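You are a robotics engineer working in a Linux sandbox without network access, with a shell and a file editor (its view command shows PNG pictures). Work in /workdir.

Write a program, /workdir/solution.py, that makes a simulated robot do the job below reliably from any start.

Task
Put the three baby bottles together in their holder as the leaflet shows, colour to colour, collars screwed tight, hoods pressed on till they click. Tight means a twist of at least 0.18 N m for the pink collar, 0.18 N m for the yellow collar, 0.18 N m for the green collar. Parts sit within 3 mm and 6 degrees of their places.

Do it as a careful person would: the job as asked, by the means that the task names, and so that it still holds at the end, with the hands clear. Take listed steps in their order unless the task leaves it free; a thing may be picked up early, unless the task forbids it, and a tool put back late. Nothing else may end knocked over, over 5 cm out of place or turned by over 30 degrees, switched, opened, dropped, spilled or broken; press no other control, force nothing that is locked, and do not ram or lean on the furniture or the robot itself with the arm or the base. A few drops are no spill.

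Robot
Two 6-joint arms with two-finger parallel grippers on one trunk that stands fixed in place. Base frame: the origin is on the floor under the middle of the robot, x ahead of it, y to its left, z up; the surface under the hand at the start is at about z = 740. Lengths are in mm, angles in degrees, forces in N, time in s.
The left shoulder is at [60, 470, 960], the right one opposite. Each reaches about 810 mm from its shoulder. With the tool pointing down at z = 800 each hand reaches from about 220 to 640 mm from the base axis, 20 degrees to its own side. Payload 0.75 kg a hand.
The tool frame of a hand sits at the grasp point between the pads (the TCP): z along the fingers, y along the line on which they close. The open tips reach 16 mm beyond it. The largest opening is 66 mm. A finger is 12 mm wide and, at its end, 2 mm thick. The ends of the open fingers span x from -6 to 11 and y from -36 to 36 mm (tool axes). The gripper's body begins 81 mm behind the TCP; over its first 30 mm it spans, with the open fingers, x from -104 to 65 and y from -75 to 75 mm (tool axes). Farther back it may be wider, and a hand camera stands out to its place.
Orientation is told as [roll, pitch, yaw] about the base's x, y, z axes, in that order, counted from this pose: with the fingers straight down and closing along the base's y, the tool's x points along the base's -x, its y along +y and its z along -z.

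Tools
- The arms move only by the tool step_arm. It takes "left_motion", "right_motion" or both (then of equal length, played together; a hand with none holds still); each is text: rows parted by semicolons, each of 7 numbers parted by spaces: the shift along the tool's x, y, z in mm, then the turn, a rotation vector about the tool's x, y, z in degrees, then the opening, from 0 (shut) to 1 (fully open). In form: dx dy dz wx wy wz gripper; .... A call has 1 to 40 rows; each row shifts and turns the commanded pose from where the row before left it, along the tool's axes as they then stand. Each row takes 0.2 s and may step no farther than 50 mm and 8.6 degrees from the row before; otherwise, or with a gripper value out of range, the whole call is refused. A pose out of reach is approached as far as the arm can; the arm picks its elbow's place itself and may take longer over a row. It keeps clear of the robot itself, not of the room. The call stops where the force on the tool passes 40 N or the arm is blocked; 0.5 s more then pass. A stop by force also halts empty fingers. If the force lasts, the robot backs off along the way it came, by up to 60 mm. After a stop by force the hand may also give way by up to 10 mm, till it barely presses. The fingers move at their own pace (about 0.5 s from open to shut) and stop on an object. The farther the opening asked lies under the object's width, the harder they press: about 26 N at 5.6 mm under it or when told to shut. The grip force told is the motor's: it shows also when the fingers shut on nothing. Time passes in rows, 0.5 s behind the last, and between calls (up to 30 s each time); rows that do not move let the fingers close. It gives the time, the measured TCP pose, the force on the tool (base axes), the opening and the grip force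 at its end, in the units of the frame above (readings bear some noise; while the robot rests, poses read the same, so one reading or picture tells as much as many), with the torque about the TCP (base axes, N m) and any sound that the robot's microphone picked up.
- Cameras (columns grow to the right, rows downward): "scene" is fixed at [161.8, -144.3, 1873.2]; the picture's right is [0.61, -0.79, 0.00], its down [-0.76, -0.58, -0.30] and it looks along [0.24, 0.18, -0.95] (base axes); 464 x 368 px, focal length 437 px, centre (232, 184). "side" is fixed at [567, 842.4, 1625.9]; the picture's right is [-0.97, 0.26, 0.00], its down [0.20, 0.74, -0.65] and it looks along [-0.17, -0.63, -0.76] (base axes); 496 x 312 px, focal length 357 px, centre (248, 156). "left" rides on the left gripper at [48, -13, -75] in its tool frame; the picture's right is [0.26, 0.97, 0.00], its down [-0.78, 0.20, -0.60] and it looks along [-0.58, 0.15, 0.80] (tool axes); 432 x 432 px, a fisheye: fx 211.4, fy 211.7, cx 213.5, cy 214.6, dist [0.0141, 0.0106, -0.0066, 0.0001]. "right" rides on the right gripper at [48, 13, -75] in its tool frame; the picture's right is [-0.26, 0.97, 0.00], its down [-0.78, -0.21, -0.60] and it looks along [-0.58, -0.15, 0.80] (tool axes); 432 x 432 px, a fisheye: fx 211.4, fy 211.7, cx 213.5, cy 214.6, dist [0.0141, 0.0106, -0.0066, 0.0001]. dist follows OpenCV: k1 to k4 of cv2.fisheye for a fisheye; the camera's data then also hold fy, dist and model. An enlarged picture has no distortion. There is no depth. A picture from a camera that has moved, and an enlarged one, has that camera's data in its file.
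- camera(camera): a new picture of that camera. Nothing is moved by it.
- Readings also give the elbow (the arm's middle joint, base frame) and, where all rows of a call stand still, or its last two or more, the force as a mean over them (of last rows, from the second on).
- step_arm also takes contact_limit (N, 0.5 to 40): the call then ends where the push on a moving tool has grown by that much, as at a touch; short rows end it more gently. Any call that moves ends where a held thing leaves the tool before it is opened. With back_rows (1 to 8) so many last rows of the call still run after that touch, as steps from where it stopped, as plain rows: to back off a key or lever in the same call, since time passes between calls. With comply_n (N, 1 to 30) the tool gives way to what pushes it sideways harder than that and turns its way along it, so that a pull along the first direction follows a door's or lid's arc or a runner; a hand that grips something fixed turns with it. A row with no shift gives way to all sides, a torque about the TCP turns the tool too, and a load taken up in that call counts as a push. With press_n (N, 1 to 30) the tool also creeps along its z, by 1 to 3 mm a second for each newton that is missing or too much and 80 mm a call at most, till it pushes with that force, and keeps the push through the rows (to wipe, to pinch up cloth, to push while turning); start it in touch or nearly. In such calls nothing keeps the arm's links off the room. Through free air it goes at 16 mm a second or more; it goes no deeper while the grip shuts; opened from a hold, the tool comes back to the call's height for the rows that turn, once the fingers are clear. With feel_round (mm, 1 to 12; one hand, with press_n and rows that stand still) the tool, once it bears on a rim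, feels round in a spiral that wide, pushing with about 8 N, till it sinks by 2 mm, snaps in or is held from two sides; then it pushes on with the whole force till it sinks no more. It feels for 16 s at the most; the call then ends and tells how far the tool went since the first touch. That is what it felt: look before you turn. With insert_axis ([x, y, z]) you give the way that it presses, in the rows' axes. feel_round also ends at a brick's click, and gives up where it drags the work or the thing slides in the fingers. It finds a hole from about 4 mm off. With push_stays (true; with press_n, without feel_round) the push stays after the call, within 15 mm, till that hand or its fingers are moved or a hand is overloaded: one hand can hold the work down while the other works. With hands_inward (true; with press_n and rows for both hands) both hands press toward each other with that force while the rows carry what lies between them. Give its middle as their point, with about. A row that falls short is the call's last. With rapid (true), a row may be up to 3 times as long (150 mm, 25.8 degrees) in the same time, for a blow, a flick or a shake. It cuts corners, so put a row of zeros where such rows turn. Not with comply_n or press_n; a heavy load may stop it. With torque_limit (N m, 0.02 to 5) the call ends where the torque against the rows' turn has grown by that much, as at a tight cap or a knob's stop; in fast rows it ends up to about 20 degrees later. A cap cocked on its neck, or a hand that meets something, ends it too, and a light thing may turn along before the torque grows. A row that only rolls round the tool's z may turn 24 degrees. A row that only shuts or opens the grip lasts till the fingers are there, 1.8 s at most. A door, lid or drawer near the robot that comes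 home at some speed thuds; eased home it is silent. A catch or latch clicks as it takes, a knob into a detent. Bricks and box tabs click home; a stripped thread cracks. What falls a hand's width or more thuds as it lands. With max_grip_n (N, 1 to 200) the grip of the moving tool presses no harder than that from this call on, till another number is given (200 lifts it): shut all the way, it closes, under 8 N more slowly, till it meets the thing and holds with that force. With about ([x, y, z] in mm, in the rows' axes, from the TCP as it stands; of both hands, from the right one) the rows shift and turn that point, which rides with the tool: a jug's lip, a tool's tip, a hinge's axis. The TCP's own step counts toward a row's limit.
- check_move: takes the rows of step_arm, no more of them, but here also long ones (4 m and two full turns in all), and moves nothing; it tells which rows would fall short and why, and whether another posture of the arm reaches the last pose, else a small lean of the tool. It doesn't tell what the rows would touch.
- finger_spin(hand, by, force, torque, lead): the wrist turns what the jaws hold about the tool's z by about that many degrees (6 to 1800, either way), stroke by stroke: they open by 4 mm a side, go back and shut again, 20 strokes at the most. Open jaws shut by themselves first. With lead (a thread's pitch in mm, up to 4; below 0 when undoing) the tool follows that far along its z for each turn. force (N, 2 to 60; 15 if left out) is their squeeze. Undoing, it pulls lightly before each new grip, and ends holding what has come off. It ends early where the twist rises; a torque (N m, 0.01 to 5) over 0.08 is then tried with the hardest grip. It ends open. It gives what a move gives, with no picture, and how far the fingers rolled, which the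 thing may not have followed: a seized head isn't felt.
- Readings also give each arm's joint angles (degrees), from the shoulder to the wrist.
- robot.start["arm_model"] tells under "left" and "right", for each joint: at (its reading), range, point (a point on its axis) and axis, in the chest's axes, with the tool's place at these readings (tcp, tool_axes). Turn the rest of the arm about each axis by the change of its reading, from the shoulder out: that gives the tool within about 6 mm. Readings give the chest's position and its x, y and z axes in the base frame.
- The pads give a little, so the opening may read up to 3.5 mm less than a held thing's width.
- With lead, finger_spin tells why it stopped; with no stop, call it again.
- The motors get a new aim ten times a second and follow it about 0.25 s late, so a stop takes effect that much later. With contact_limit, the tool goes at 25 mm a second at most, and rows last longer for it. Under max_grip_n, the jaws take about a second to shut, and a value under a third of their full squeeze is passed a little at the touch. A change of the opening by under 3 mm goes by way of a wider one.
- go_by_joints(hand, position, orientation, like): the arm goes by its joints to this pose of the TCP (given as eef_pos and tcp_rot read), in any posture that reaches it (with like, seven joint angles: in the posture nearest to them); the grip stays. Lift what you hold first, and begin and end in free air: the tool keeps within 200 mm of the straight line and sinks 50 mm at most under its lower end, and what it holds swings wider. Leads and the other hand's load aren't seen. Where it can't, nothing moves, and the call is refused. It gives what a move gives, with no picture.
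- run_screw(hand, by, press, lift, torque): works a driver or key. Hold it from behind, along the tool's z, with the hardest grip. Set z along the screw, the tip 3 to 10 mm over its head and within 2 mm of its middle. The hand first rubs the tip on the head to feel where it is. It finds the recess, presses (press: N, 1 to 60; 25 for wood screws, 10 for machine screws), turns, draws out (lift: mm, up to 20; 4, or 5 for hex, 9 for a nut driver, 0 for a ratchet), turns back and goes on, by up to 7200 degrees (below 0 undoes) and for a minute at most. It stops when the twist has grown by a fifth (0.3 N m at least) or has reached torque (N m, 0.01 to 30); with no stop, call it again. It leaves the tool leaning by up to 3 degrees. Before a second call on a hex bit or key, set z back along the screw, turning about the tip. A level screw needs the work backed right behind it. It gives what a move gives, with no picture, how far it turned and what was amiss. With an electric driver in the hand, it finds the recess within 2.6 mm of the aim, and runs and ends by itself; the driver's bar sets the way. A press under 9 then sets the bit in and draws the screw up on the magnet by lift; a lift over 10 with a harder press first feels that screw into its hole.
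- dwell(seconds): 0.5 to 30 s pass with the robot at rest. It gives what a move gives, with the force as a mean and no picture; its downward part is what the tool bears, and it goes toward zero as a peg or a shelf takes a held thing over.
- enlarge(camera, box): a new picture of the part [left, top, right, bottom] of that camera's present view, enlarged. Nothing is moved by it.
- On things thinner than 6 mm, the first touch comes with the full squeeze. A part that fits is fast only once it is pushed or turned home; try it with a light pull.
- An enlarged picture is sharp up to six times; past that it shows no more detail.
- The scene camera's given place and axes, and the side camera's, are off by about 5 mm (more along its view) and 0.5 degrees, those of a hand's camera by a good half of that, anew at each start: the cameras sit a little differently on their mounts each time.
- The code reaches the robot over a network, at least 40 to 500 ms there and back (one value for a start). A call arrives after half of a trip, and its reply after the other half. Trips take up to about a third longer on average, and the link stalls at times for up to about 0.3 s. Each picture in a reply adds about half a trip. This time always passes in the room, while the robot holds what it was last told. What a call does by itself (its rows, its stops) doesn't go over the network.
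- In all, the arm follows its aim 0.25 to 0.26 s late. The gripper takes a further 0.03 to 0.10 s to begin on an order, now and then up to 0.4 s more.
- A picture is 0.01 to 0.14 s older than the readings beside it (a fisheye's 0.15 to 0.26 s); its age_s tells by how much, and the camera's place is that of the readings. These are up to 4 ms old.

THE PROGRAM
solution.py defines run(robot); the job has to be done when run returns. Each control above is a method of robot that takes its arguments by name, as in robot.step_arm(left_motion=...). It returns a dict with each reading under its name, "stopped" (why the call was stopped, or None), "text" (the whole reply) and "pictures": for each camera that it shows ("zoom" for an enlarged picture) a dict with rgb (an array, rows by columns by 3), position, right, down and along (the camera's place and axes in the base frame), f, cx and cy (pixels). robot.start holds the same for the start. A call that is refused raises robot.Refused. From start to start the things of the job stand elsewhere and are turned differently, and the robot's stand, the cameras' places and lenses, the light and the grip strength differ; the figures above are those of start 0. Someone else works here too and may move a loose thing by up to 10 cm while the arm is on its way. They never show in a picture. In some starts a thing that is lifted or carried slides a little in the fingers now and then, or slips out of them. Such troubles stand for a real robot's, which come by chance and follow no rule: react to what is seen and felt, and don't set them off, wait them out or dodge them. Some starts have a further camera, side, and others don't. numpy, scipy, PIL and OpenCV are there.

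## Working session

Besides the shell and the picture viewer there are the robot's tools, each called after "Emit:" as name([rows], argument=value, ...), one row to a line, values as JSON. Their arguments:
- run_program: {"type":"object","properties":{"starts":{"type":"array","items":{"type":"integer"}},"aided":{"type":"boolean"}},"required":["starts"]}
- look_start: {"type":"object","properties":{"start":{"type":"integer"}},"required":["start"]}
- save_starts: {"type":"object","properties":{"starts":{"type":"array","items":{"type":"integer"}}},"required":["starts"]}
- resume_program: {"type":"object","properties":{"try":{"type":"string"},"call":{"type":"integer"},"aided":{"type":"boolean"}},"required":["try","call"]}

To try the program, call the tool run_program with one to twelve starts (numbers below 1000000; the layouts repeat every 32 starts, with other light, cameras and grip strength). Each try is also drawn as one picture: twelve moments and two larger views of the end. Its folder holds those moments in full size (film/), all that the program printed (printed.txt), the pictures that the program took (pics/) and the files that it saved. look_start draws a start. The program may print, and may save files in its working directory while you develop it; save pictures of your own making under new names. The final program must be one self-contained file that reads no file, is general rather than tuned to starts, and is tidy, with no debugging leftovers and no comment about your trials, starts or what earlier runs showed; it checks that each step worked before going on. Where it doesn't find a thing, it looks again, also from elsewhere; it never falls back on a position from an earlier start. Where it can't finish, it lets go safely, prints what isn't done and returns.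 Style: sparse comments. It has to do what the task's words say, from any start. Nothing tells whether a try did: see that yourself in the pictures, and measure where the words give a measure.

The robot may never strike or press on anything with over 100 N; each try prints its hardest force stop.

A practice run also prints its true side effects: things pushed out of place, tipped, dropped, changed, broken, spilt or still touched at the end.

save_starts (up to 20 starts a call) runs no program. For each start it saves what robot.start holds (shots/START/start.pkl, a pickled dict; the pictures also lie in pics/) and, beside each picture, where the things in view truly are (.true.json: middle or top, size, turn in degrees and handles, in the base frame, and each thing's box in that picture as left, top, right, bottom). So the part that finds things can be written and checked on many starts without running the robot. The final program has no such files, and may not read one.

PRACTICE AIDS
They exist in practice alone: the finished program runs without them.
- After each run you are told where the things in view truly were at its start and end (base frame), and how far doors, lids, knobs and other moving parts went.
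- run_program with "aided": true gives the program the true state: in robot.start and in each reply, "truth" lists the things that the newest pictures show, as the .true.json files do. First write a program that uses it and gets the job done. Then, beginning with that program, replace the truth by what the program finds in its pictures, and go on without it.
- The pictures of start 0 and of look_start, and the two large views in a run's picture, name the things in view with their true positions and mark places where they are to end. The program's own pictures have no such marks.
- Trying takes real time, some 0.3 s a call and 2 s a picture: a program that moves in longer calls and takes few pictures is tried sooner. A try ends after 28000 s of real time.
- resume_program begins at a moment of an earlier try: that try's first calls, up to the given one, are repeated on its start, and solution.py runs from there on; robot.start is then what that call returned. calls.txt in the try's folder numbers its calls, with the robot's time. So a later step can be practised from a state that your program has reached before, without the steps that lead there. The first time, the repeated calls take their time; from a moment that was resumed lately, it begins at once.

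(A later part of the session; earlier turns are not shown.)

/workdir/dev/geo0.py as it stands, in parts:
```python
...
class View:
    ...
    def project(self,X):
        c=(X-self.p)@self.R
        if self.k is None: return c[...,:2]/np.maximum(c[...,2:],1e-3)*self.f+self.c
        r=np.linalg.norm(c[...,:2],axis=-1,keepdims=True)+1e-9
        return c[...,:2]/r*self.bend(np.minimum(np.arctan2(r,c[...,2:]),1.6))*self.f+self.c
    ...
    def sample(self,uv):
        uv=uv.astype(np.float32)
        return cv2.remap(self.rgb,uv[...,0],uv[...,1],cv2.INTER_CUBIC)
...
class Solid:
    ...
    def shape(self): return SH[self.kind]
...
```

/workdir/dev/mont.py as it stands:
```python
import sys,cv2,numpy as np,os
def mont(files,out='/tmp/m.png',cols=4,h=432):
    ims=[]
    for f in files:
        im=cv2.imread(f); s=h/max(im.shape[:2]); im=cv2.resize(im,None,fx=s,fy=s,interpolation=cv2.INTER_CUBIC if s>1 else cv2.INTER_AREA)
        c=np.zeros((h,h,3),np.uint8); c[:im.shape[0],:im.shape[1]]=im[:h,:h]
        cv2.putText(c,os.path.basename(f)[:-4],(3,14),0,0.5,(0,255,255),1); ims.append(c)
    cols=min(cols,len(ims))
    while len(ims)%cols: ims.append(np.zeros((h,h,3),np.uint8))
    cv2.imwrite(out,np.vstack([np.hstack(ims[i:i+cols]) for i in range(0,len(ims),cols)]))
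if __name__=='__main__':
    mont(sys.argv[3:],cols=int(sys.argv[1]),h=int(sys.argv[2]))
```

```bash
cd /workdir; cat > solution.py <<'E'
import numpy as np, pickle, cv2
from scipy.spatial.transform import Rotation
def rotvec(v): return cv2.Rodrigues(np.asarray(v,float))[0]
def logrot(R): return Rotation.from_matrix(R).as_rotvec()
def unit(v): return v/np.linalg.norm(v,axis=-1,keepdims=True)
DOWN=np.diag([-1.,1,-1]); JI=[0,1,3,4,5,6]
def fk(m,q):
    R=np.eye(3);t=np.zeros(3);A=[];P=[]
    for i,x in zip(JI,q):
        a=unit(np.array(m['axis'][i]));p=np.array(m['point'][i])+[0,0,960]
        A.append(R@a);P.append(R@p+t)
        r=rotvec(a*np.radians(x-m['at'][i])); t=t+R@(p-r@p); R=R@r
    u,_,vt=np.linalg.svd(np.array(m['tool_axes']).T)
    return R@(np.array(m['tcp'])+[0,0,960])+t,R@u@vt,np.array(A),np.array(P)
def ik(m,p,R,q):
    q=np.array(q,float)
    for _ in range(30):
        t,Q,A,P=fk(m,q); J=np.c_[np.cross(A,t-P),A*200].T
        q+=np.clip(np.degrees(np.linalg.solve(J,np.r_[p-t,200*logrot(R@Q.T)])),-15,15)
    return q
def run(robot):
    np.set_printoptions(precision=2,suppress=True,linewidth=200)
    h='left'; m=robot.start['arm_model'][h]; log=[]
    robot.go_by_joints(hand='right',position=[250,-550,1050],orientation=[0,0,0])
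    def meas(r): return ik(m,np.array(r[h+'_eef_pos']),Rotation.from_euler('xyz',r[h+'_tcp_rot'],degrees=True).as_matrix()@DOWN,np.array(r[h+'_joint angles'])[JI])
    for pos in([440,150,920],[330,330,900]):
        r=robot.go_by_joints(hand=h,position=pos,orientation=[0,0,0])
        q=ik(m,np.array(pos,float),DOWN,meas(r)); print('start',q,q-meas(r))
        for dq,n in((3,5),(-3,5),(-1,1),(3,1),(-3,15),(0.3,1),(0.3,1),(0.3,1),(0.3,1),(0.3,1),(0.3,1),(0.3,1),(0.3,1),(0.1,1),(0.1,1),(0,5),(-2,5),(0,5)):
            rows=[]
            for i in range(n):
                p0,R0,_,_=fk(m,q); q=q+dq/n*np.array([1,1,-1,1,1,1]); p1,R1,_,_=fk(m,q)
                rows.append(' '.join('%.3f'%x for x in[*(R0.T@(p1-p0)),*np.degrees(logrot(R0.T@R1)),1]))
            try: r=robot.step_arm(left_motion=';'.join(rows))
            except robot.Refused as e: print(e); return
            print(dq,n,'lag',q-meas(r),'F',r[h+'_contact_force'],r[h+'_torque'],r['t'])
E
sed -i 's/(3,1),(-3,15)/(3,2),(-3,15)/' solution.py
```

```text
(no output)
```

Emit:
run_program(starts=[0,4], aided=true)

```text
start 0: the program ran to its end; ended at 49 s after 39 calls; force stops 0; side effects: none; picture: runs/007_start0/film.png
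truly, at the start (base frame, mm): bottle holder middle [290.0, 150.0, 759.0], turned -86.0 degrees; pink-banded feeding bottle middle [544.0, 249.0, 792.0], turned 57.0 degrees; vent tube middle [719.0, 346.0, 774.0], turned 12.0 degrees; teat middle [557.0, -60.0, 759.0], turned 161.0 degrees; yellow-banded feeding bottle middle [354.0, 559.0, 792.0], turned -54.0 degrees; vent tube middle [431.0, 180.0, 774.0], turned 90.0 degrees; teat middle [495.0, 117.0, 759.0], turned 63.0 degrees; green-banded feeding bottle middle [494.0, 21.0, 792.0], turned -52.0 degrees; vent tube middle [325.0, 345.0, 774.0], turned 135.0 degrees; teat middle [607.0, -209.0, 759.0], turned -33.0 degrees; pink collar middle [404.0, -144.0, 752.0], turned -14.0 degrees; pink hood middle [387.0, -267.0, 764.0], turned 19.0 degrees; yellow collar middle [399.0, -16.0, 752.0], turned -175.0 degrees; yellow hood middle [706.0, -258.0, 764.0], turned -162.0 degrees; green collar middle [289.0, -302.0, 752.0], turned -8.0 degrees; green hood middle [593.0, 152.0, 764.0], turned -95.0 degrees
truly, at the end (base frame, mm): bottle holder middle [290.0, 150.0, 759.0], turned -86.0 degrees; pink-banded feeding bottle middle [544.0, 249.0, 792.0], turned 57.0 degrees; vent tube middle [719.0, 346.0, 774.0], turned 12.0 degrees; teat middle [557.0, -60.0, 759.0], turned 161.0 degrees; yellow-banded feeding bottle middle [354.0, 559.0, 792.0], turned -54.0 degrees; vent tube middle [431.0, 180.0, 774.0], turned 90.0 degrees; teat middle [495.0, 117.0, 759.0], turned 63.0 degrees; green-banded feeding bottle middle [494.0, 21.0, 792.0], turned -52.0 degrees; vent tube middle [325.0, 345.0, 774.0], turned 135.0 degrees; teat middle [607.0, -209.0, 759.0], turned -33.0 degrees; pink collar middle [404.0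, -144.0, 752.0], turned -14.0 degrees; pink hood middle [387.0, -267.0, 764.0], turned 19.0 degrees; yellow collar middle [399.0, -16.0, 752.0], turned -175.0 degrees; yellow hood middle [706.0, -258.0, 764.0], turned -162.0 degrees; green collar middle [289.0, -302.0, 752.0], turned -8.0 degrees; green hood middle [593.0, 152.0, 764.0], turned -95.0 degrees
 [ 0.   -0.15 -1.32  0.33  0.68 -0.08] F [-6.3, 4.7, -1.0] [-0.05, -0.17, -0.04] 17.5
0.3 1 lag [ 0.09 -0.44 -0.58  0.17 -0.14  0.22] F [-6.8, 5.1, -1.4] [-0.08, -0.19, 0.0] 18.3
0.3 1 lag [-0.06 -0.17 -0.91  0.45  0.23  0.07] F [-6.0, 6.8, -0.1] [-0.02, -0.12, -0.03] 19.2
0.1 1 lag [ 0.04 -0.21 -0.95 -0.1   0.29  0.21] F [-5.9, 6.9, -0.8] [-0.04, -0.19, 0.02] 20.0
0.1 1 lag [ 0.1  -0.16 -1.04  0.07  0.38  0.26] F [-4.5, 4.3, -0.7] [-0.01, -0.07, 0.0] 20.8
0 5 lag [ 0.08 -0.21 -0.97  0.07  0.35  0.23] F [-4.1, 5.4, -0.7] [0.0, -0.07, 0.01] 22.4
-2 5 lag [-0.02 -1.84 -0.39 -0.16  0.07 -0.16] F [5.9, -4.7, -1.8] [-0.02, 0.05, 0.03] 24.2
0 5 lag [ 0.   -1.8  -0.37 -0.02  0.03 -0.18] F [4.7, -4.5, -2.0] [-0.06, -0.01, 0.0] 25.8
start [ 27.41  -1.52 124.13   0.03  57.43  27.35] [ 0.14 -1.22  0.08 -0.18 -0.24  0.35]
3 5 lag [ 0.29 -0.15 -0.68  0.03 -0.01  0.34] F [-4.0, 2.5, -0.2] [-0.05, -0.18, 0.0] 29.3
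-3 5 lag [-0.08 -1.09 -0.1  -0.13 -0.1  -0.1 ] F [5.7, -2.3, -0.9] [0.01, 0.14, 0.05] 30.9
-1 1 lag [-0.17 -1.21 -0.01 -0.24 -0.32 -0.08] F [4.9, -3.4, -0.5] [0.09, 0.17, 0.02] 31.7
3 2 lag [-0.11 -0.04 -0.94  0.49  0.38 -0.1 ] F [-4.0, 2.2, -0.7] [-0.07, -0.21, -0.03] 32.7
-3 15 lag [-0.12 -1.11 -0.12 -0.24 -0.07  0.06] F [5.1, -3.3, -1.4] [0.08, 0.2, 0.04] 36.3
0.3 1 lag [ 0.06 -0.81 -0.43  0.06  0.23  0.35] F [2.8, -1.9, -2.8] [-0.03, -0.05, -0.02] 37.1
0.3 1 lag [ 0.27 -0.52 -0.74 -0.13  0.41  0.42] F [0.1, 0.2, -1.8] [-0.03, -0.21, -0.02] 37.9
0.3 1 lag [ 0.14 -0.27 -0.73  0.05  0.05  0.26] F [-3.0, 1.9, -1.7] [-0.03, -0.19, 0.02] 38.7
0.3 1 lag [ 0.07 -0.16 -0.79  0.23  0.13 -0.14] F [-4.0, 3.4, 0.1] [-0.03, -0.16, -0.03] 39.5
0.3 1 lag [ 0.   -0.16 -0.77  0.35  0.13 -0.11] F [-4.3, 2.2, -0.8] [-0.06, -0.17, -0.01] 40.3
0.3 1 lag [-0.05 -0.25 -0.62  0.1  -0.06  0.23] F [-5.0, 2.9, -1.2] [-0.06, -0.22, -0.03] 41.1
0.3 1 lag [ 0.19 -0.1  -0.65  0.12 -0.09  0.22] F [-4.6, 2.0, -0.4] [-0.05, -0.19, -0.06] 42.0
0.3 1 lag [-0.   -0.02 -0.91  0.44  0.26 -0.08] F [-4.1, 3.0, -0.7] [-0.04, -0.13, -0.04] 42.8
0.1 1 lag [-0.12  0.1  -0.97  0.53  0.3  -0.2 ] F [-2.5, 2.0, -0.3] [-0.01, -0.09, -0.01] 43.5
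0.1 1 lag [-0.02 -0.08 -0.76 -0.02 -0.    0.24] F [-4.2, 3.0, -0.4] [-0.07, -0.18, -0.05] 44.4
0 5 lag [-0.03 -0.11 -0.68 -0.02 -0.05  0.23] F [-4.1, 1.1, -1.2] [-0.06, -0.19, -0.03] 46.0
-2 5 lag [-0.18 -1.21 -0.02  0.02 -0.25 -0.2 ] F [5.6, -2.7, -0.3] [0.03, 0.19, 0.03] 47.6
0 5 lag [-0.14 -1.16 -0.06  0.02 -0.26 -0.16] F [6.3, -3.6, -0.9] [0.03, 0.12, 0.07] 49.2

start 4: the program ran to its end; ended at 55 s after 39 calls; force stops 0; side effects: none; picture: runs/007_start4/film.png
truly, at the start (base frame, mm): bottle holder middle [501.0, 202.0, 759.0], turned -82.0 degrees; pink-banded feeding bottle middle [479.0, 456.0, 792.0], turned -68.0 degrees; vent tube middle [501.0, 537.0, 774.0], turned -97.0 degrees; teat middle [630.0, 185.0, 759.0], turned 97.0 degrees; yellow-banded feeding bottle middle [594.0, 635.0, 792.0], turned -77.0 degrees; vent tube middle [314.0, 457.0, 774.0], turned 35.0 degrees; teat middle [371.0, -133.0, 759.0], turned -179.0 degrees; green-banded feeding bottle middle [324.0, 309.0, 792.0], turned 70.0 degrees; vent tube middle [368.0, 385.0, 774.0], turned -80.0 degrees; teat middle [400.0, -28.0, 759.0], turned 79.0 degrees; pink collar middle [639.0, -115.0, 752.0], turned 167.0 degrees; pink hood middle [522.0, -141.0, 764.0], turned 54.0 degrees; yellow collar middle [505.0, -14.0, 752.0], turned 19.0 degrees; yellow hood middle [405.0, -235.0, 764.0], turned -4.0 degrees; green collar middle [340.0, 151.0, 752.0], turned -12.0 degrees; green hood middle [651.0, -223.0, 764.0], turned -46.0 degrees
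truly, at the end (base frame, mm): bottle holder middle [501.0, 202.0, 759.0], turned -82.0 degrees; pink-banded feeding bottle middle [479.0, 456.0, 792.0], turned -68.0 degrees; vent tube middle [501.0, 537.0, 774.0], turned -97.0 degrees; teat middle [630.0, 185.0, 759.0], turned 97.0 degrees; yellow-banded feeding bottle middle [594.0, 635.0, 792.0], turned -77.0 degrees; vent tube middle [314.0, 457.0, 774.0], turned 35.0 degrees; teat middle [371.0, -133.0, 759.0], turned -179.0 degrees; green-banded feeding bottle middle [324.0, 309.0, 792.0], turned 70.0 degrees; vent tube middle [368.0, 385.0, 774.0], turned -80.0 degrees; teat middle [400.0, -28.0, 759.0], turned 79.0 degrees; pink collar middle [639.0, -115.0, 752.0], turned 167.0 degrees; pink hood middle [522.0, -141.0, 764.0], turned 54.0 degrees; yellow collar middle [505.0, -14.0, 752.0], turned 19.0 degrees; yellow hood middle [405.0, -235.0, 764.0], turned -4.0 degrees; green collar middle [340.0, 151.0, 752.0], turned -12.0 degrees; green hood middle [651.0, -223.0, 764.0], turned -46.0 degrees
ag [ 0.17 -0.3  -0.97  0.14  0.25  0.34] F [-6.5, 5.9, -1.8] [-0.07, -0.19, -0.03] 19.0
0.3 1 lag [ 0.08 -0.38 -0.83  0.38  0.14  0.26] F [-6.9, 5.8, -2.1] [-0.1, -0.16, -0.03] 20.0
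0.3 1 lag [ 0.19 -0.25 -1.12  0.15  0.51 -0.01] F [-6.8, 6.3, -1.8] [-0.03, -0.14, -0.02] 21.0
0.1 1 lag [ 0.12 -0.47 -0.71  0.26  0.13 -0.09] F [-7.1, 6.8, -1.2] [-0.04, -0.22, -0.01] 21.9
0.1 1 lag [ 0.14 -0.39 -0.79  0.36  0.24 -0.07] F [-1.8, 2.6, 1.3] [0.06, -0.06, 0.02] 22.9
0 5 lag [ 0.07 -0.41 -0.75  0.36  0.22 -0.13] F [-4.6, 4.4, -0.5] [-0.02, -0.16, -0.01] 24.6
-2 5 lag [-0.26 -1.99 -0.11  0.07 -0.11 -0.06] F [9.2, -7.1, 0.0] [0.07, 0.17, 0.02] 26.4
0 5 lag [-0.26 -1.89 -0.26  0.13  0.02 -0.08] F [9.1, -7.1, 0.5] [0.04, 0.19, -0.03] 28.1
start [ 27.38  -1.52 124.16   0.03  57.41  27.33] [-0.34 -1.19  0.09  0.39 -0.2  -0.64]
3 5 lag [ 0.23 -0.1  -0.88 -0.03  0.28  0.21] F [-4.4, 3.0, -1.3] [-0.04, -0.19, -0.03] 31.8
-3 5 lag [-0.1  -1.17 -0.08 -0.4  -0.05  0.12] F [4.5, -3.0, 0.1] [0.03, 0.21, 0.06] 33.6
-1 1 lag [-0.33 -1.15 -0.04 -0.03 -0.22 -0.36] F [5.4, -2.3, -0.9] [0.02, 0.19, 0.04] 34.6
3 2 lag [ 0.12 -0.08 -0.89  0.02  0.24  0.17] F [-5.1, 2.3, -1.0] [-0.08, -0.17, -0.07] 35.8
-3 15 lag [-0.22 -1.47  0.29 -0.35 -0.53 -0.17] F [5.5, -3.3, 0.0] [0.06, 0.18, 0.05] 39.5
0.3 1 lag [ 0.1  -1.14 -0.07 -0.05 -0.2   0.14] F [6.0, -1.9, -0.3] [0.0, 0.19, 0.03] 40.5
0.3 1 lag [ 0.05 -0.79 -0.37  0.24  0.04  0.2 ] F [1.5, -0.4, -2.5] [0.01, -0.12, -0.05] 41.4
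0.3 1 lag [ 0.01 -0.56 -0.61  0.37  0.3  -0.14] F [-0.7, -0.1, -1.4] [-0.02, -0.13, -0.05] 42.4
0.3 1 lag [-0.01 -0.21 -0.8   0.23  0.19  0.08] F [-3.8, 2.1, -1.3] [-0.06, -0.21, 0.0] 43.3
0.3 1 lag [ 0.02 -0.12 -0.95  0.24  0.32 -0.24] F [-3.9, 2.1, -0.8] [-0.03, -0.18, -0.07] 44.3
0.3 1 lag [ 0.06 -0.03 -1.07  0.16  0.48  0.01] F [-5.2, 2.2, -0.5] [-0.06, -0.22, -0.04] 45.5
0.3 1 lag [ 0.18  0.12 -1.03  0.18  0.38  0.28] F [-4.6, 3.2, -1.1] [-0.02, -0.2, -0.02] 46.4
0.3 1 lag [ 0.21 -0.09 -0.8   0.12  0.15 -0.  ] F [-4.6, 2.6, -0.5] [-0.01, -0.15, -0.03] 47.4
0.1 1 lag [ 0.3   0.01 -0.89  0.11  0.28  0.14] F [-4.1, 2.5, -0.1] [-0.02, -0.17, -0.04] 48.4
0.1 1 lag [ 0.09  0.09 -0.97  0.21  0.38  0.04] F [-3.2, 2.6, -0.5] [-0.02, -0.19, -0.06] 49.3
0 5 lag [ 0.08  0.07 -0.89  0.21  0.33  0.02] F [-2.5, 2.0, -0.6] [-0.04, -0.17, -0.07] 51.1
-2 5 lag [-0.12 -1.36  0.12 -0.41 -0.28  0.09] F [5.2, -3.0, -0.6] [0.07, 0.22, 0.05] 52.9
0 5 lag [-0.12 -1.25  0.06 -0.35 -0.23  0.06] F [4.0, -2.9, -0.9] [0.01, 0.07, 0.06] 54.6
```

```bash
cd /workdir; for d in $(ls -d runs/* | tail -2); do cat $d/printed.txt; done
```

```text
start [40.1  30.76 72.25  0.03 77.02 40.05] [-0.01 -0.12 -1.1  -0.04 -0.06 -0.09]
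3 5 lag [ 0.02 -0.31 -0.94  0.31  0.27  0.23] F [-5.7, 6.3, -1.6] [-0.03, -0.15, 0.01] 5.4
-3 5 lag [-0.03 -2.06 -0.09 -0.3  -0.22  0.06] F [7.3, -6.2, -0.2] [0.13, 0.16, -0.01] 7.2
-1 1 lag [-0.07 -2.06 -0.05 -0.22 -0.02 -0.36] F [8.5, -7.0, -1.5] [0.06, 0.2, 0.03] 8.0
3 2 lag [-0.19 -0.14 -0.97  0.4   0.2   0.08] F [-6.8, 6.1, -1.6] [-0.09, -0.15, 0.0] 9.0
-3 15 lag [-0.06 -2.1   0.17 -0.27 -0.42 -0.23] F [7.7, -6.5, -1.0] [0.1, 0.19, 0.05] 12.6
0.3 1 lag [ 0.06 -1.77 -0.25  0.02 -0.03 -0.11] F [3.8, -3.4, -1.9] [-0.04, -0.09, -0.01] 13.4
0.3 1 lag [ 0.18 -1.44 -0.58 -0.05  0.31  0.1 ] F [4.8, -3.0, -1.3] [-0.04, -0.08, 0.0] 14.2
0.3 1 lag [ 0.14 -1.06 -1.    0.04  0.4   0.12] F [-1.6, 1.5, -1.1] [-0.07, -0.14, -0.04] 15.0
0.3 1 lag [ 0.15 -0.84 -1.09  0.06  0.41  0.3 ] F [-3.5, 3.3, -2.2] [-0.11, -0.18, 0.04] 15.8
0.3 1 lag [ 0.07 -0.54 -1.16  0.19  0.62  0.26] F [-5.5, 4.2, -0.8] [-0.06, -0.14, -0.04] 16.7
0.3 1 lag [ 0.   -0.15 -1.32  0.33  0.68 -0.08] F [-6.3, 4.7, -1.0] [-0.05, -0.17, -0.04] 17.5
0.3 1 lag [ 0.09 -0.44 -0.58  0.17 -0.14  0.22] F [-6.8, 5.1, -1.4] [-0.08, -0.19, 0.0] 18.3
0.3 1 lag [-0.06 -0.17 -0.91  0.45  0.23  0.07] F [-6.0, 6.8, -0.1] [-0.02, -0.12, -0.03] 19.2
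0.1 1 lag [ 0.04 -0.21 -0.95 -0.1   0.29  0.21] F [-5.9, 6.9, -0.8] [-0.04, -0.19, 0.02] 20.0
0.1 1 lag [ 0.1  -0.16 -1.04  0.07  0.38  0.26] F [-4.5, 4.3, -0.7] [-0.01, -0.07, 0.0] 20.8
0 5 lag [ 0.08 -0.21 -0.97  0.07  0.35  0.23] F [-4.1, 5.4, -0.7] [0.0, -0.07, 0.01] 22.4
-2 5 lag [-0.02 -1.84 -0.39 -0.16  0.07 -0.16] F [5.9, -4.7, -1.8] [-0.02, 0.05, 0.03] 24.2
0 5 lag [ 0.   -1.8  -0.37 -0.02  0.03 -0.18] F [4.7, -4.5, -2.0] [-0.06, -0.01, 0.0] 25.8
start [ 27.41  -1.52 124.13   0.03  57.43  27.35] [ 0.14 -1.22  0.08 -0.18 -0.24  0.35]
3 5 lag [ 0.29 -0.15 -0.68  0.03 -0.01  0.34] F [-4.0, 2.5, -0.2] [-0.05, -0.18, 0.0] 29.3
-3 5 lag [-0.08 -1.09 -0.1  -0.13 -0.1  -0.1 ] F [5.7, -2.3, -0.9] [0.01, 0.14, 0.05] 30.9
-1 1 lag [-0.17 -1.21 -0.01 -0.24 -0.32 -0.08] F [4.9, -3.4, -0.5] [0.09, 0.17, 0.02] 31.7
3 2 lag [-0.11 -0.04 -0.94  0.49  0.38 -0.1 ] F [-4.0, 2.2, -0.7] [-0.07, -0.21, -0.03] 32.7
-3 15 lag [-0.12 -1.11 -0.12 -0.24 -0.07  0.06] F [5.1, -3.3, -1.4] [0.08, 0.2, 0.04] 36.3
0.3 1 lag [ 0.06 -0.81 -0.43  0.06  0.23  0.35] F [2.8, -1.9, -2.8] [-0.03, -0.05, -0.02] 37.1
0.3 1 lag [ 0.27 -0.52 -0.74 -0.13  0.41  0.42] F [0.1, 0.2, -1.8] [-0.03, -0.21, -0.02] 37.9
0.3 1 lag [ 0.14 -0.27 -0.73  0.05  0.05  0.26] F [-3.0, 1.9, -1.7] [-0.03, -0.19, 0.02] 38.7
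0.3 1 lag [ 0.07 -0.16 -0.79  0.23  0.13 -0.14] F [-4.0, 3.4, 0.1] [-0.03, -0.16, -0.03] 39.5
0.3 1 lag [ 0.   -0.16 -0.77  0.35  0.13 -0.11] F [-4.3, 2.2, -0.8] [-0.06, -0.17, -0.01] 40.3
0.3 1 lag [-0.05 -0.25 -0.62  0.1  -0.06  0.23] F [-5.0, 2.9, -1.2] [-0.06, -0.22, -0.03] 41.1
0.3 1 lag [ 0.19 -0.1  -0.65  0.12 -0.09  0.22] F [-4.6, 2.0, -0.4] [-0.05, -0.19, -0.06] 42.0
0.3 1 lag [-0.   -0.02 -0.91  0.44  0.26 -0.08] F [-4.1, 3.0, -0.7] [-0.04, -0.13, -0.04] 42.8
0.1 1 lag [-0.12  0.1  -0.97  0.53  0.3  -0.2 ] F [-2.5, 2.0, -0.3] [-0.01, -0.09, -0.01] 43.5
0.1 1 lag [-0.02 -0.08 -0.76 -0.02 -0.    0.24] F [-4.2, 3.0, -0.4] [-0.07, -0.18, -0.05] 44.4
0 5 lag [-0.03 -0.11 -0.68 -0.02 -0.05  0.23] F [-4.1, 1.1, -1.2] [-0.06, -0.19, -0.03] 46.0
-2 5 lag [-0.18 -1.21 -0.02  0.02 -0.25 -0.2 ] F [5.6, -2.7, -0.3] [0.03, 0.19, 0.03] 47.6
0 5 lag [-0.14 -1.16 -0.06  0.02 -0.26 -0.16] F [6.3, -3.6, -0.9] [0.03, 0.12, 0.07] 49.2
start [40.08 30.75 72.29  0.03 77.   40.04] [ 0.07 -0.25 -0.16  0.13 -0.22 -0.15]
3 5 lag [ 0.19 -0.33 -0.92  0.16  0.27  0.22] F [-7.0, 6.0, -0.7] [-0.08, -0.15, -0.03] 5.5
-3 5 lag [-0.15 -2.15  0.1  -0.15 -0.45 -0.09] F [8.0, -7.1, -1.0] [0.07, 0.19, 0.03] 7.2
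-1 1 lag [-0.13 -1.99 -0.11  0.08 -0.15 -0.4 ] F [9.7, -7.5, 0.4] [0.08, 0.17, 0.04] 8.2
3 2 lag [-0.17 -0.36 -0.79  0.19  0.16  0.14] F [-6.6, 5.6, -1.5] [0.0, -0.16, 0.0] 9.4
-3 15 lag [-0.22 -2.16  0.13 -0.19 -0.38 -0.01] F [6.3, -6.0, -1.6] [-0.06, 0.03, 0.04] 13.1
0.3 1 lag [ 0.04 -1.83 -0.18  0.11 -0.1   0.15] F [6.4, -4.7, -0.8] [0.01, 0.08, 0.03] 14.1
0.3 1 lag [-0.01 -1.44 -0.59  0.4   0.22  0.2 ] F [1.0, -1.3, -1.8] [-0.08, -0.12, -0.02] 15.0
0.3 1 lag [ 0.17 -1.16 -0.78 -0.02  0.22  0.06] F [-3.5, 2.4, -1.7] [-0.1, -0.19, -0.03] 16.0
0.3 1 lag [ 0.25 -0.88 -0.66 -0.02  0.08  0.22] F [-5.3, 4.1, -1.6] [-0.11, -0.15, -0.03] 17.1
0.3 1 lag [ 0.   -0.53 -1.05  0.27  0.42  0.07] F [-2.7, 3.4, -1.3] [0.05, -0.07, -0.06] 18.0
0.3 1 lag [ 0.17 -0.3  -0.97  0.14  0.25  0.34] F [-6.5, 5.9, -1.8] [-0.07, -0.19, -0.03] 19.0
0.3 1 lag [ 0.08 -0.38 -0.83  0.38  0.14  0.26] F [-6.9, 5.8, -2.1] [-0.1, -0.16, -0.03] 20.0
0.3 1 lag [ 0.19 -0.25 -1.12  0.15  0.51 -0.01] F [-6.8, 6.3, -1.8] [-0.03, -0.14, -0.02] 21.0
0.1 1 lag [ 0.12 -0.47 -0.71  0.26  0.13 -0.09] F [-7.1, 6.8, -1.2] [-0.04, -0.22, -0.01] 21.9
0.1 1 lag [ 0.14 -0.39 -0.79  0.36  0.24 -0.07] F [-1.8, 2.6, 1.3] [0.06, -0.06, 0.02] 22.9
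0 5 lag [ 0.07 -0.41 -0.75  0.36  0.22 -0.13] F [-4.6, 4.4, -0.5] [-0.02, -0.16, -0.01] 24.6
-2 5 lag [-0.26 -1.99 -0.11  0.07 -0.11 -0.06] F [9.2, -7.1, 0.0] [0.07, 0.17, 0.02] 26.4
0 5 lag [-0.26 -1.89 -0.26  0.13  0.02 -0.08] F [9.1, -7.1, 0.5] [0.04, 0.19, -0.03] 28.1
start [ 27.38  -1.52 124.16   0.03  57.41  27.33] [-0.34 -1.19  0.09  0.39 -0.2  -0.64]
3 5 lag [ 0.23 -0.1  -0.88 -0.03  0.28  0.21] F [-4.4, 3.0, -1.3] [-0.04, -0.19, -0.03] 31.8
-3 5 lag [-0.1  -1.17 -0.08 -0.4  -0.05  0.12] F [4.5, -3.0, 0.1] [0.03, 0.21, 0.06] 33.6
-1 1 lag [-0.33 -1.15 -0.04 -0.03 -0.22 -0.36] F [5.4, -2.3, -0.9] [0.02, 0.19, 0.04] 34.6
3 2 lag [ 0.12 -0.08 -0.89  0.02  0.24  0.17] F [-5.1, 2.3, -1.0] [-0.08, -0.17, -0.07] 35.8
-3 15 lag [-0.22 -1.47  0.29 -0.35 -0.53 -0.17] F [5.5, -3.3, 0.0] [0.06, 0.18, 0.05] 39.5
0.3 1 lag [ 0.1  -1.14 -0.07 -0.05 -0.2   0.14] F [6.0, -1.9, -0.3] [0.0, 0.19, 0.03] 40.5
0.3 1 lag [ 0.05 -0.79 -0.37  0.24  0.04  0.2 ] F [1.5, -0.4, -2.5] [0.01, -0.12, -0.05] 41.4
0.3 1 lag [ 0.01 -0.56 -0.61  0.37  0.3  -0.14] F [-0.7, -0.1, -1.4] [-0.02, -0.13, -0.05] 42.4
0.3 1 lag [-0.01 -0.21 -0.8   0.23  0.19  0.08] F [-3.8, 2.1, -1.3] [-0.06, -0.21, 0.0] 43.3
0.3 1 lag [ 0.02 -0.12 -0.95  0.24  0.32 -0.24] F [-3.9, 2.1, -0.8] [-0.03, -0.18, -0.07] 44.3
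0.3 1 lag [ 0.06 -0.03 -1.07  0.16  0.48  0.01] F [-5.2, 2.2, -0.5] [-0.06, -0.22, -0.04] 45.5
0.3 1 lag [ 0.18  0.12 -1.03  0.18  0.38  0.28] F [-4.6, 3.2, -1.1] [-0.02, -0.2, -0.02] 46.4
0.3 1 lag [ 0.21 -0.09 -0.8   0.12  0.15 -0.  ] F [-4.6, 2.6, -0.5] [-0.01, -0.15, -0.03] 47.4
0.1 1 lag [ 0.3   0.01 -0.89  0.11  0.28  0.14] F [-4.1, 2.5, -0.1] [-0.02, -0.17, -0.04] 48.4
0.1 1 lag [ 0.09  0.09 -0.97  0.21  0.38  0.04] F [-3.2, 2.6, -0.5] [-0.02, -0.19, -0.06] 49.3
0 5 lag [ 0.08  0.07 -0.89  0.21  0.33  0.02] F [-2.5, 2.0, -0.6] [-0.04, -0.17, -0.07] 51.1
-2 5 lag [-0.12 -1.36  0.12 -0.41 -0.28  0.09] F [5.2, -3.0, -0.6] [0.07, 0.22, 0.05] 52.9
0 5 lag [-0.12 -1.25  0.06 -0.35 -0.23  0.06] F [4.0, -2.9, -0.9] [0.01, 0.07, 0.06] 54.6
```

```bash
cd /workdir; cat > solution.py <<'E'
import time, numpy as np, pickle, cv2
def run(robot):
    log=[('start',{},robot.start)]
    def call(name,**k):
        try:
            r=getattr(robot,name)(**k)
        except robot.Refused as e:
            print(name,k,'REFUSED',e); return None
        log.append((name,k,r)); return r
    def proj(p,X):
        R=np.array([p['right'],p['down'],p['along']]); c=R@(np.array(X)-p['position'])
        if 'dist' in p:
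            th=np.arctan2(np.hypot(c[0],c[1]),c[2]); u=c[:2]/np.hypot(c[0],c[1])*th*(1+0.0141*th*th)
        else: u=c[:2]/c[2]
        return u*p['f']+[p['cx'],p['cy']], np.linalg.norm(c)
    def zoom(cam,X,size):
        pic=call('camera',camera=cam)['pictures'][cam]
        u,d=proj(pic,X); h=pic['f']*size/d
        call('enlarge',camera=cam,box=[max(0,int(u[0]-h)),max(0,int(u[1]-h)),int(u[0]+h),int(u[1]+h)])
    call('go_by_joints',hand='left',position=[520,470,1050],orientation=[0,-75,0])
    for g in(1,0.6,0.27,0):
        call('step_arm',left_motion=f'0 0 0 0 0 0 {g};0 0 0 0 0 0 {g};0 0 0 0 0 0 {g}'); call('camera',camera='left')
    call('step_arm',left_motion='0 0 0 0 0 0 1')
    call('go_by_joints',hand='right',position=[420,0,1000],orientation=[0,-70,75])
    call('go_by_joints',hand='left',position=[430,200,1000],orientation=[0,0,0])
    call('camera',camera='right')
    zoom('side',[430,200,1080],150)
    call('go_by_joints',hand='left',position=[430,200,1000],orientation=[0,0,-100])
    call('camera',camera='right')
    zoom('side',[430,200,1080],150)
    call('go_by_joints',hand='right',position=[250,-550,1050],orientation=[0,0,0])
    V=[t for t in robot.start['truth'] if 'vent' in t['name'] and t['centre'][2]!=774][0]['centre']
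    call('go_by_joints',hand='left',position=[V[0]-90,V[1],900],orientation=[0,-25,0])
    call('dwell',seconds=0.5)
    zoom('left',V,90)
    call('go_by_joints',hand='left',position=[250,300,1050],orientation=[0,0,0])
    zoom('side',V,90)
    pickle.dump(log,open('log.pkl','wb'))
E
```

```text
(no output)
```

Emit:
run_program(starts=[10,5], aided=true)

```text
start 10: the program ran to its end; ended at 32 s after 27 calls; force stops 0; side effects: none; picture: runs/008_start10/film.png
truly, at the start (base frame, mm): bottle holder middle [506.0, 210.0, 759.0], turned -94.0 degrees; pink-banded feeding bottle middle [445.0, 632.0, 792.0], turned 53.0 degrees; vent tube middle [648.0, 292.0, 774.0], turned 2.0 degrees; teat middle [627.0, 161.0, 759.0], turned -80.0 degrees; yellow-banded feeding bottle middle [658.0, 503.0, 792.0], turned 141.0 degrees; vent tube middle [316.0, 472.0, 774.0], turned 178.0 degrees; teat middle [441.0, -176.0, 759.0], turned 155.0 degrees; green-banded feeding bottle middle [457.0, 455.0, 792.0], turned 67.0 degrees; vent tube middle [560.0, 516.0, 785.0], turned -92.0 degrees; teat middle [391.0, 126.0, 759.0], turned 26.0 degrees; pink collar middle [534.0, -153.0, 752.0], turned 15.0 degrees; pink hood middle [638.0, -84.0, 764.0], turned 27.0 degrees; yellow collar middle [366.0, 209.0, 752.0], turned -141.0 degrees; yellow hood middle [317.0, -124.0, 764.0], turned -100.0 degrees; green collar middle [623.0, 61.0, 752.0], turned -166.0 degrees; green hood middle [398.0, -16.0, 764.0], turned 153.0 degrees
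truly, at the end (base frame, mm): bottle holder middle [506.0, 210.0, 759.0], turned -94.0 degrees; pink-banded feeding bottle middle [445.0, 632.0, 792.0], turned 53.0 degrees; vent tube middle [648.0, 292.0, 774.0], turned 2.0 degrees; teat middle [627.0, 161.0, 759.0], turned -80.0 degrees; yellow-banded feeding bottle middle [658.0, 503.0, 792.0], turned 141.0 degrees; vent tube middle [316.0, 472.0, 774.0], turned 178.0 degrees; teat middle [441.0, -176.0, 759.0], turned 155.0 degrees; green-banded feeding bottle middle [457.0, 455.0, 792.0], turned 67.0 degrees; vent tube middle [560.0, 516.0, 785.0], turned -92.0 degrees; teat middle [391.0, 126.0, 759.0], turned 26.0 degrees; pink collar middle [534.0, -153.0, 752.0], turned 15.0 degrees; pink hood middle [638.0, -84.0, 764.0], turned 27.0 degrees; yellow collar middle [366.0, 209.0, 752.0], turned -141.0 degrees; yellow hood middle [317.0, -124.0, 764.0], turned -100.0 degrees; green collar middle [623.0, 61.0, 752.0], turned -166.0 degrees; green hood middle [398.0, -16.0, 764.0], turned 153.0 degrees

start 5: the program ran to its end; ended at 26 s after 27 calls; force stops 0; side effects: none; picture: runs/008_start5/film.png
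truly, at the start (base frame, mm): bottle holder middle [498.0, 133.0, 759.0], turned -73.0 degrees; pink-banded feeding bottle middle [316.0, 330.0, 792.0], turned -97.0 degrees; vent tube middle [283.0, 421.0, 774.0], turned -98.0 degrees; teat middle [363.0, 166.0, 759.0], turned -27.0 degrees; yellow-banded feeding bottle middle [376.0, 464.0, 792.0], turned -24.0 degrees; vent tube middle [440.0, 486.0, 753.0], turned 128.0 degrees; teat middle [568.0, -116.0, 759.0], turned 33.0 degrees; green-banded feeding bottle middle [325.0, 252.0, 792.0], turned 5.0 degrees; vent tube middle [461.0, 557.0, 774.0], turned 76.0 degrees; teat middle [284.0, -9.0, 759.0], turned -129.0 degrees; pink collar middle [299.0, -128.0, 752.0], turned -63.0 degrees; pink hood middle [343.0, -356.0, 764.0], turned -127.0 degrees; yellow collar middle [475.0, -122.0, 752.0], turned -80.0 degrees; yellow hood middle [530.0, -329.0, 764.0], turned 27.0 degrees; green collar middle [301.0, 70.0, 752.0], turned 113.0 degrees; green hood middle [380.0, -110.0, 764.0], turned 94.0 degrees
truly, at the end (base frame, mm): bottle holder middle [498.0, 133.0, 759.0], turned -73.0 degrees; pink-banded feeding bottle middle [316.0, 330.0, 792.0], turned -97.0 degrees; vent tube middle [283.0, 421.0, 774.0], turned -98.0 degrees; teat middle [363.0, 166.0, 759.0], turned -27.0 degrees; yellow-banded feeding bottle middle [376.0, 464.0, 792.0], turned -24.0 degrees; vent tube middle [440.0, 486.0, 753.0], turned 128.0 degrees; teat middle [568.0, -116.0, 759.0], turned 33.0 degrees; green-banded feeding bottle middle [325.0, 252.0, 792.0], turned 5.0 degrees; vent tube middle [461.0, 557.0, 774.0], turned 76.0 degrees; teat middle [284.0, -9.0, 759.0], turned -129.0 degrees; pink collar middle [299.0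, -128.0, 752.0], turned -63.0 degrees; pink hood middle [343.0, -356.0, 764.0], turned -127.0 degrees; yellow collar middle [475.0, -122.0, 752.0], turned -80.0 degrees; yellow hood middle [530.0, -329.0, 764.0], turned 27.0 degrees; green collar middle [301.0, 70.0, 752.0], turned 113.0 degrees; green hood middle [380.0, -110.0, 764.0], turned 94.0 degrees
```

```bash
cd /workdir; python3 dev/mont.py 4 480 $(ls runs/008_start10/pics/0[0-9][0-9]_{left,right,zoom}.png | grep -v 000_) $(ls runs/008_start5/pics/*zoom.png | tail -2)
```

```text
(no output)
```

View /tmp/m.png

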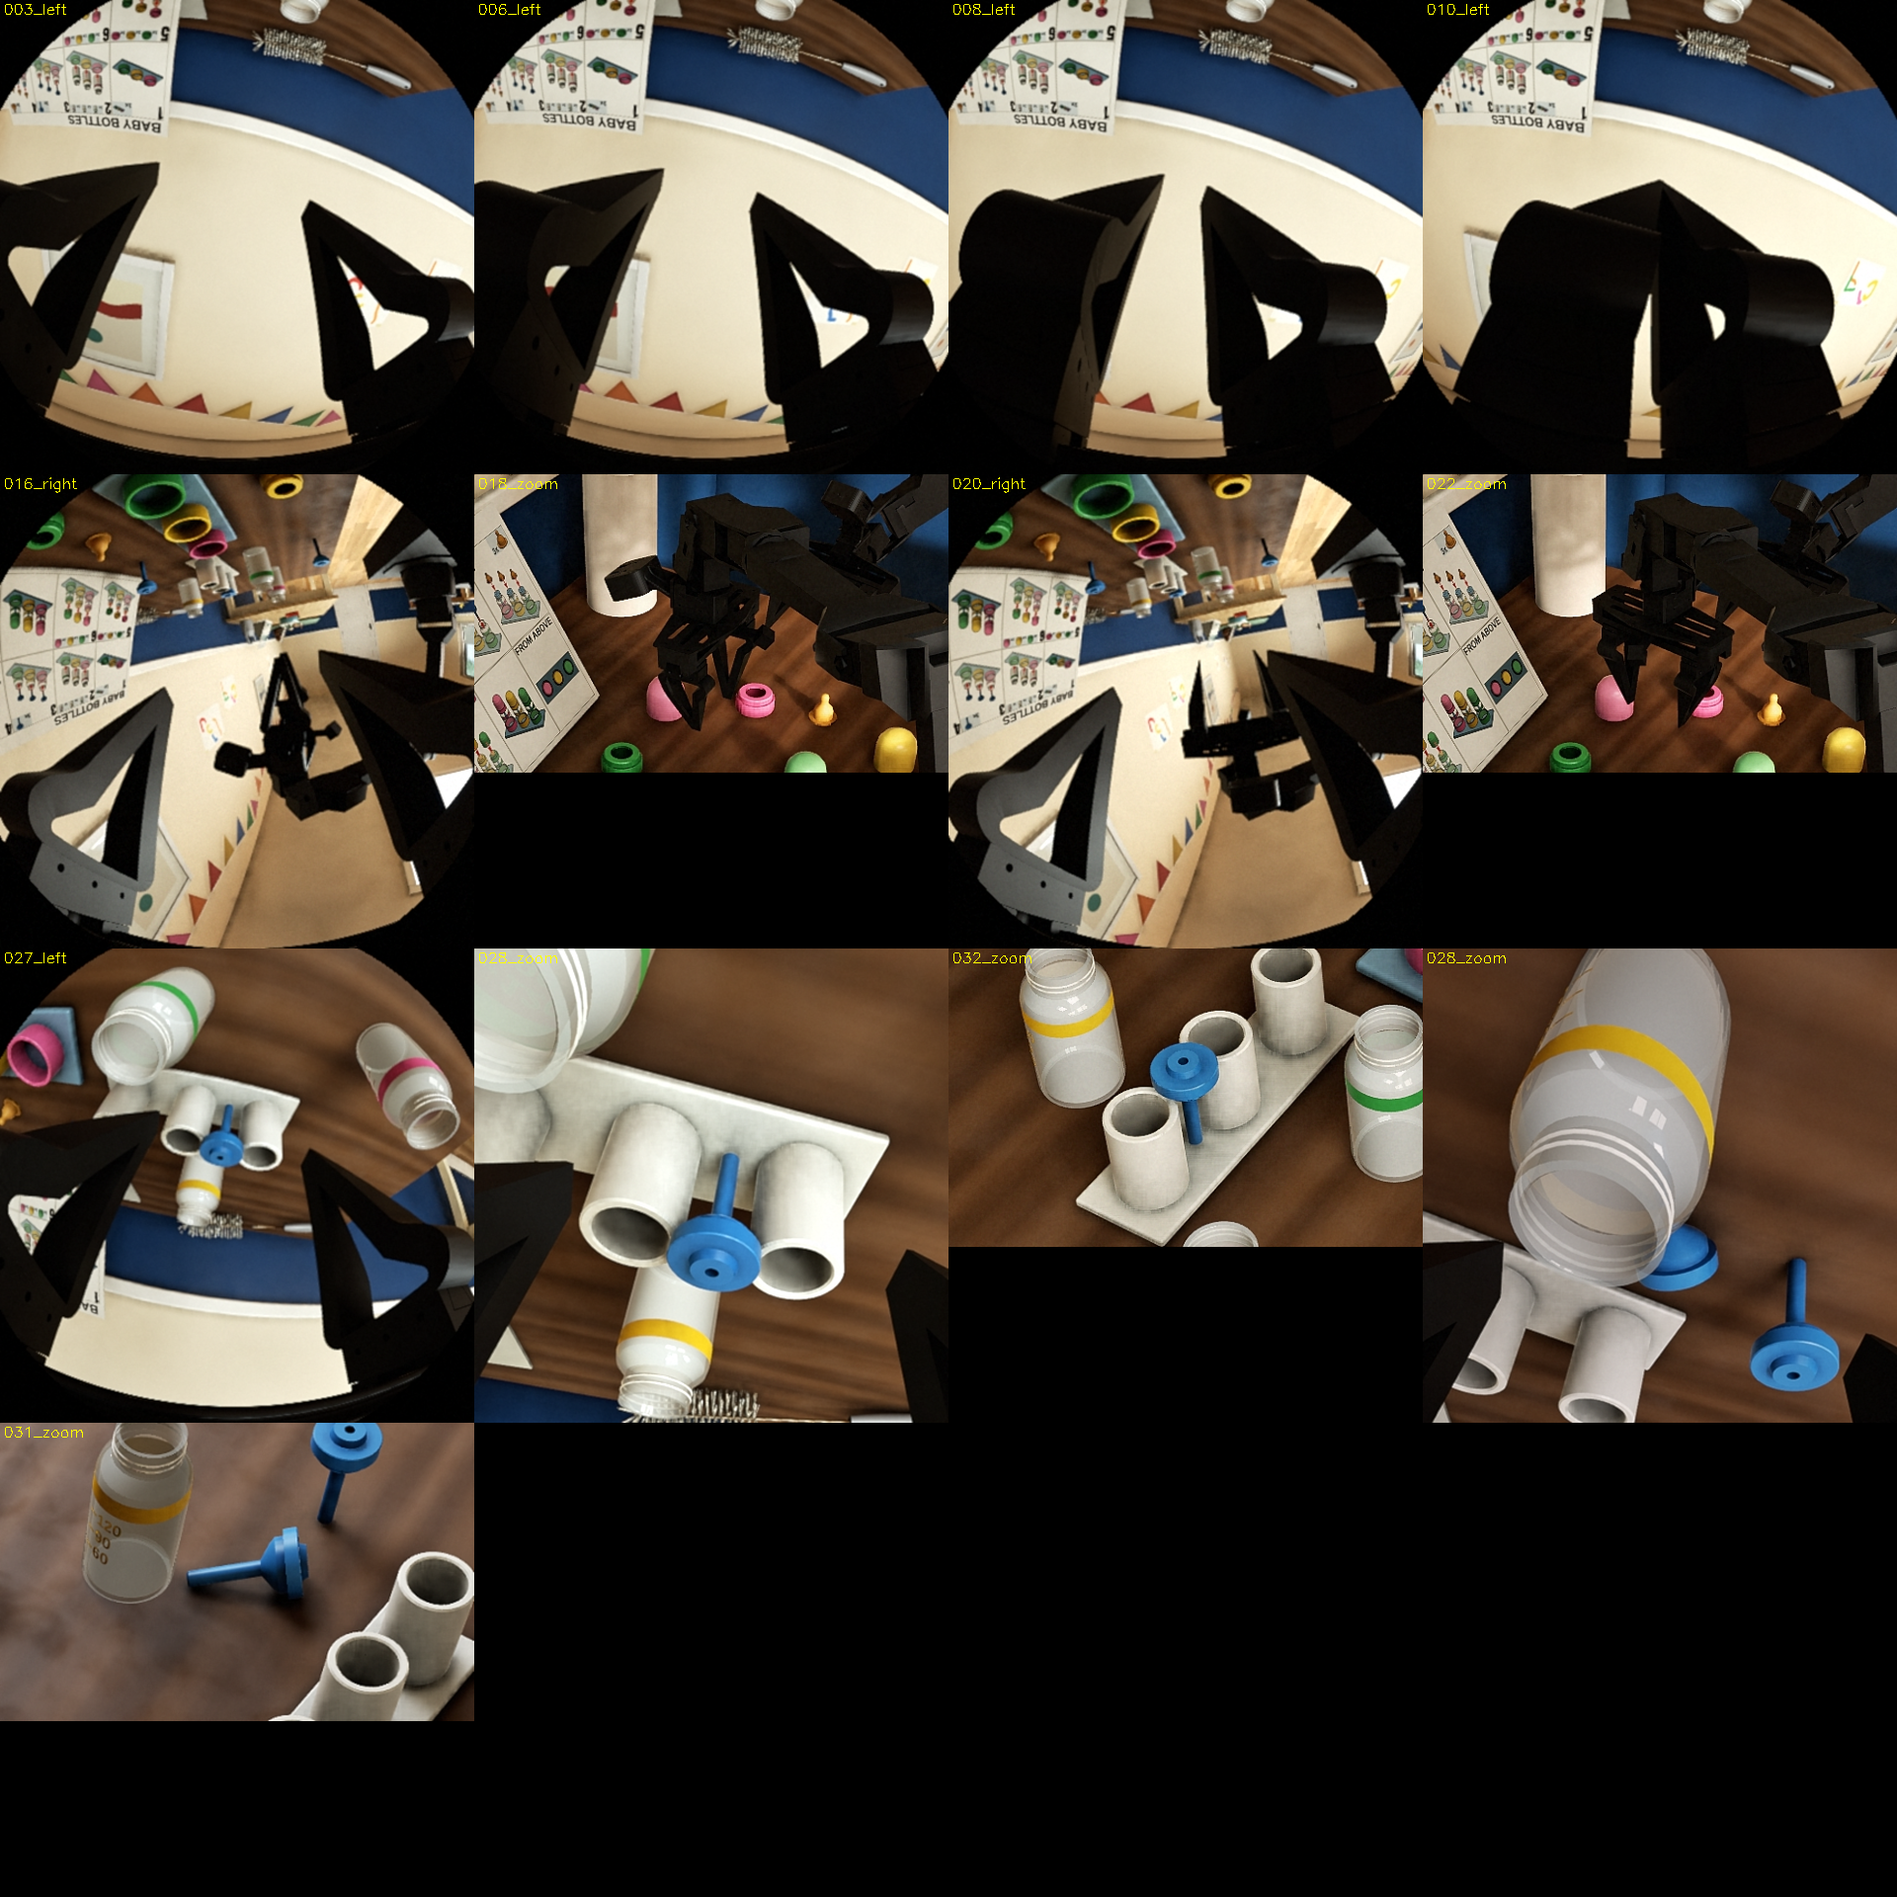

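```bash
cd /workdir; cat > dev/fing.py <<'E'
import sys,pickle; sys.path.insert(0,'dev')
from geo0 import *
np.set_printoptions(precision=2,suppress=True,linewidth=200)
DOWN=np.diag([-1.,1,-1])
def toolview(r,pic,h):
    R=Rotation.from_euler('xyz',r[h+'_tcp_rot'],degrees=True).as_matrix()@DOWN; v=View(pic)
    v.p=R.T@(v.p-r[h+'_eef_pos']); v.R=R.T@v.R; return v
for st in(10,5):
    log=pickle.load(open(f'runs/008_start{st}/log.pkl','rb')); V=[]
    for n,k,r in log[:10]:
        if n=='step_arm': last=r
        if n=='camera': V.append((toolview(last,r['pictures']['left'],'left'),last['left_width']))
    print([w for v,w in V],V[0][0].p,V[0][0].R.T)
    x,t,z=np.meshgrid(np.arange(-50,50,1.),np.arange(0,50,1.),np.arange(-80,25,2.),indexing='ij'); keep=np.ones(x.shape,bool)
    for v,w in V:
        m=cv2.dilate((v.rgb.max(2)<0.4).astype(np.uint8),np.ones((7,7)))
        for s in(1,-1):
            uv=np.round(v.project(np.stack([x,s*(w/2+t),z],-1))).astype(int).clip(0,431); keep&=m[uv[...,1],uv[...,0]]>0
    if st==10:
      for k in range(0,z.shape[2],3):
        if keep[:,:,k].any(): print(z[0,0,k],'x',x[:,:,k][keep[:,:,k]].min(),x[:,:,k][keep[:,:,k]].max(),'t',t[:,:,k][keep[:,:,k]].max())
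ims=[]
for h in('left','right'):
    acc=[]
    for s in list(range(16))+list(range(32,48)):
        d=pickle.load(open(f'shots/{s}/start.pkl','rb')); v=toolview(d,d['pictures'][h],h)
        x,z=np.meshgrid(np.arange(-45,45,0.25),np.arange(-70,30,0.25))
        acc.append(np.hstack([v.sample(v.project(np.stack([x,sg*33+0*x,z],-1))) for sg in(1,-1)]))
    im=np.ascontiguousarray((np.clip(np.mean(acc,0)*2,0,1)[...,::-1]*255).astype(np.uint8))
    for o in(0,360):
        for xx in range(-40,41,10): cv2.line(im,(o+(xx+45)*4,0),(o+(xx+45)*4,400),(0,90,0) if xx else (0,255,0),1)
    for zz in(-60,-40,-20,0,16): cv2.line(im,(0,(zz+70)*4),(720,(zz+70)*4),(0,90,0) if zz else (0,255,0),1)
    ims.append(im)
cv2.imwrite('/tmp/m.png',np.hstack(ims))
E
python3 dev/fing.py
```

```text
[66.1, 40.0, 18.0, 0.0] [ 48.   -11.93 -74.1 ] [[ 0.26  0.97 -0.  ]
 [-0.78  0.2  -0.6 ]
 [-0.58  0.15  0.8 ]]
-80.0 x -50.0 47.0 t 49.0
-74.0 x -50.0 40.0 t 49.0
-68.0 x -50.0 32.0 t 49.0
-62.0 x -50.0 37.0 t 49.0
-56.0 x -50.0 35.0 t 49.0
-50.0 x -50.0 32.0 t 49.0
-44.0 x -50.0 47.0 t 49.0
-38.0 x -50.0 47.0 t 49.0
-32.0 x -50.0 47.0 t 49.0
-26.0 x -50.0 48.0 t 49.0
-20.0 x -50.0 49.0 t 49.0
-14.0 x -50.0 49.0 t 49.0
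-8.0 x -50.0 49.0 t 49.0
-2.0 x -50.0 49.0 t 49.0
4.0 x -50.0 49.0 t 49.0
10.0 x -50.0 49.0 t 49.0
16.0 x -50.0 49.0 t 49.0
22.0 x -50.0 49.0 t 49.0
[65.9, 40.0, 17.9, 0.0] [ 47.72 -12.86 -74.06] [[ 0.25  0.97  0.  ]
 [-0.78  0.2  -0.6 ]
 [-0.58  0.15  0.8 ]]
```

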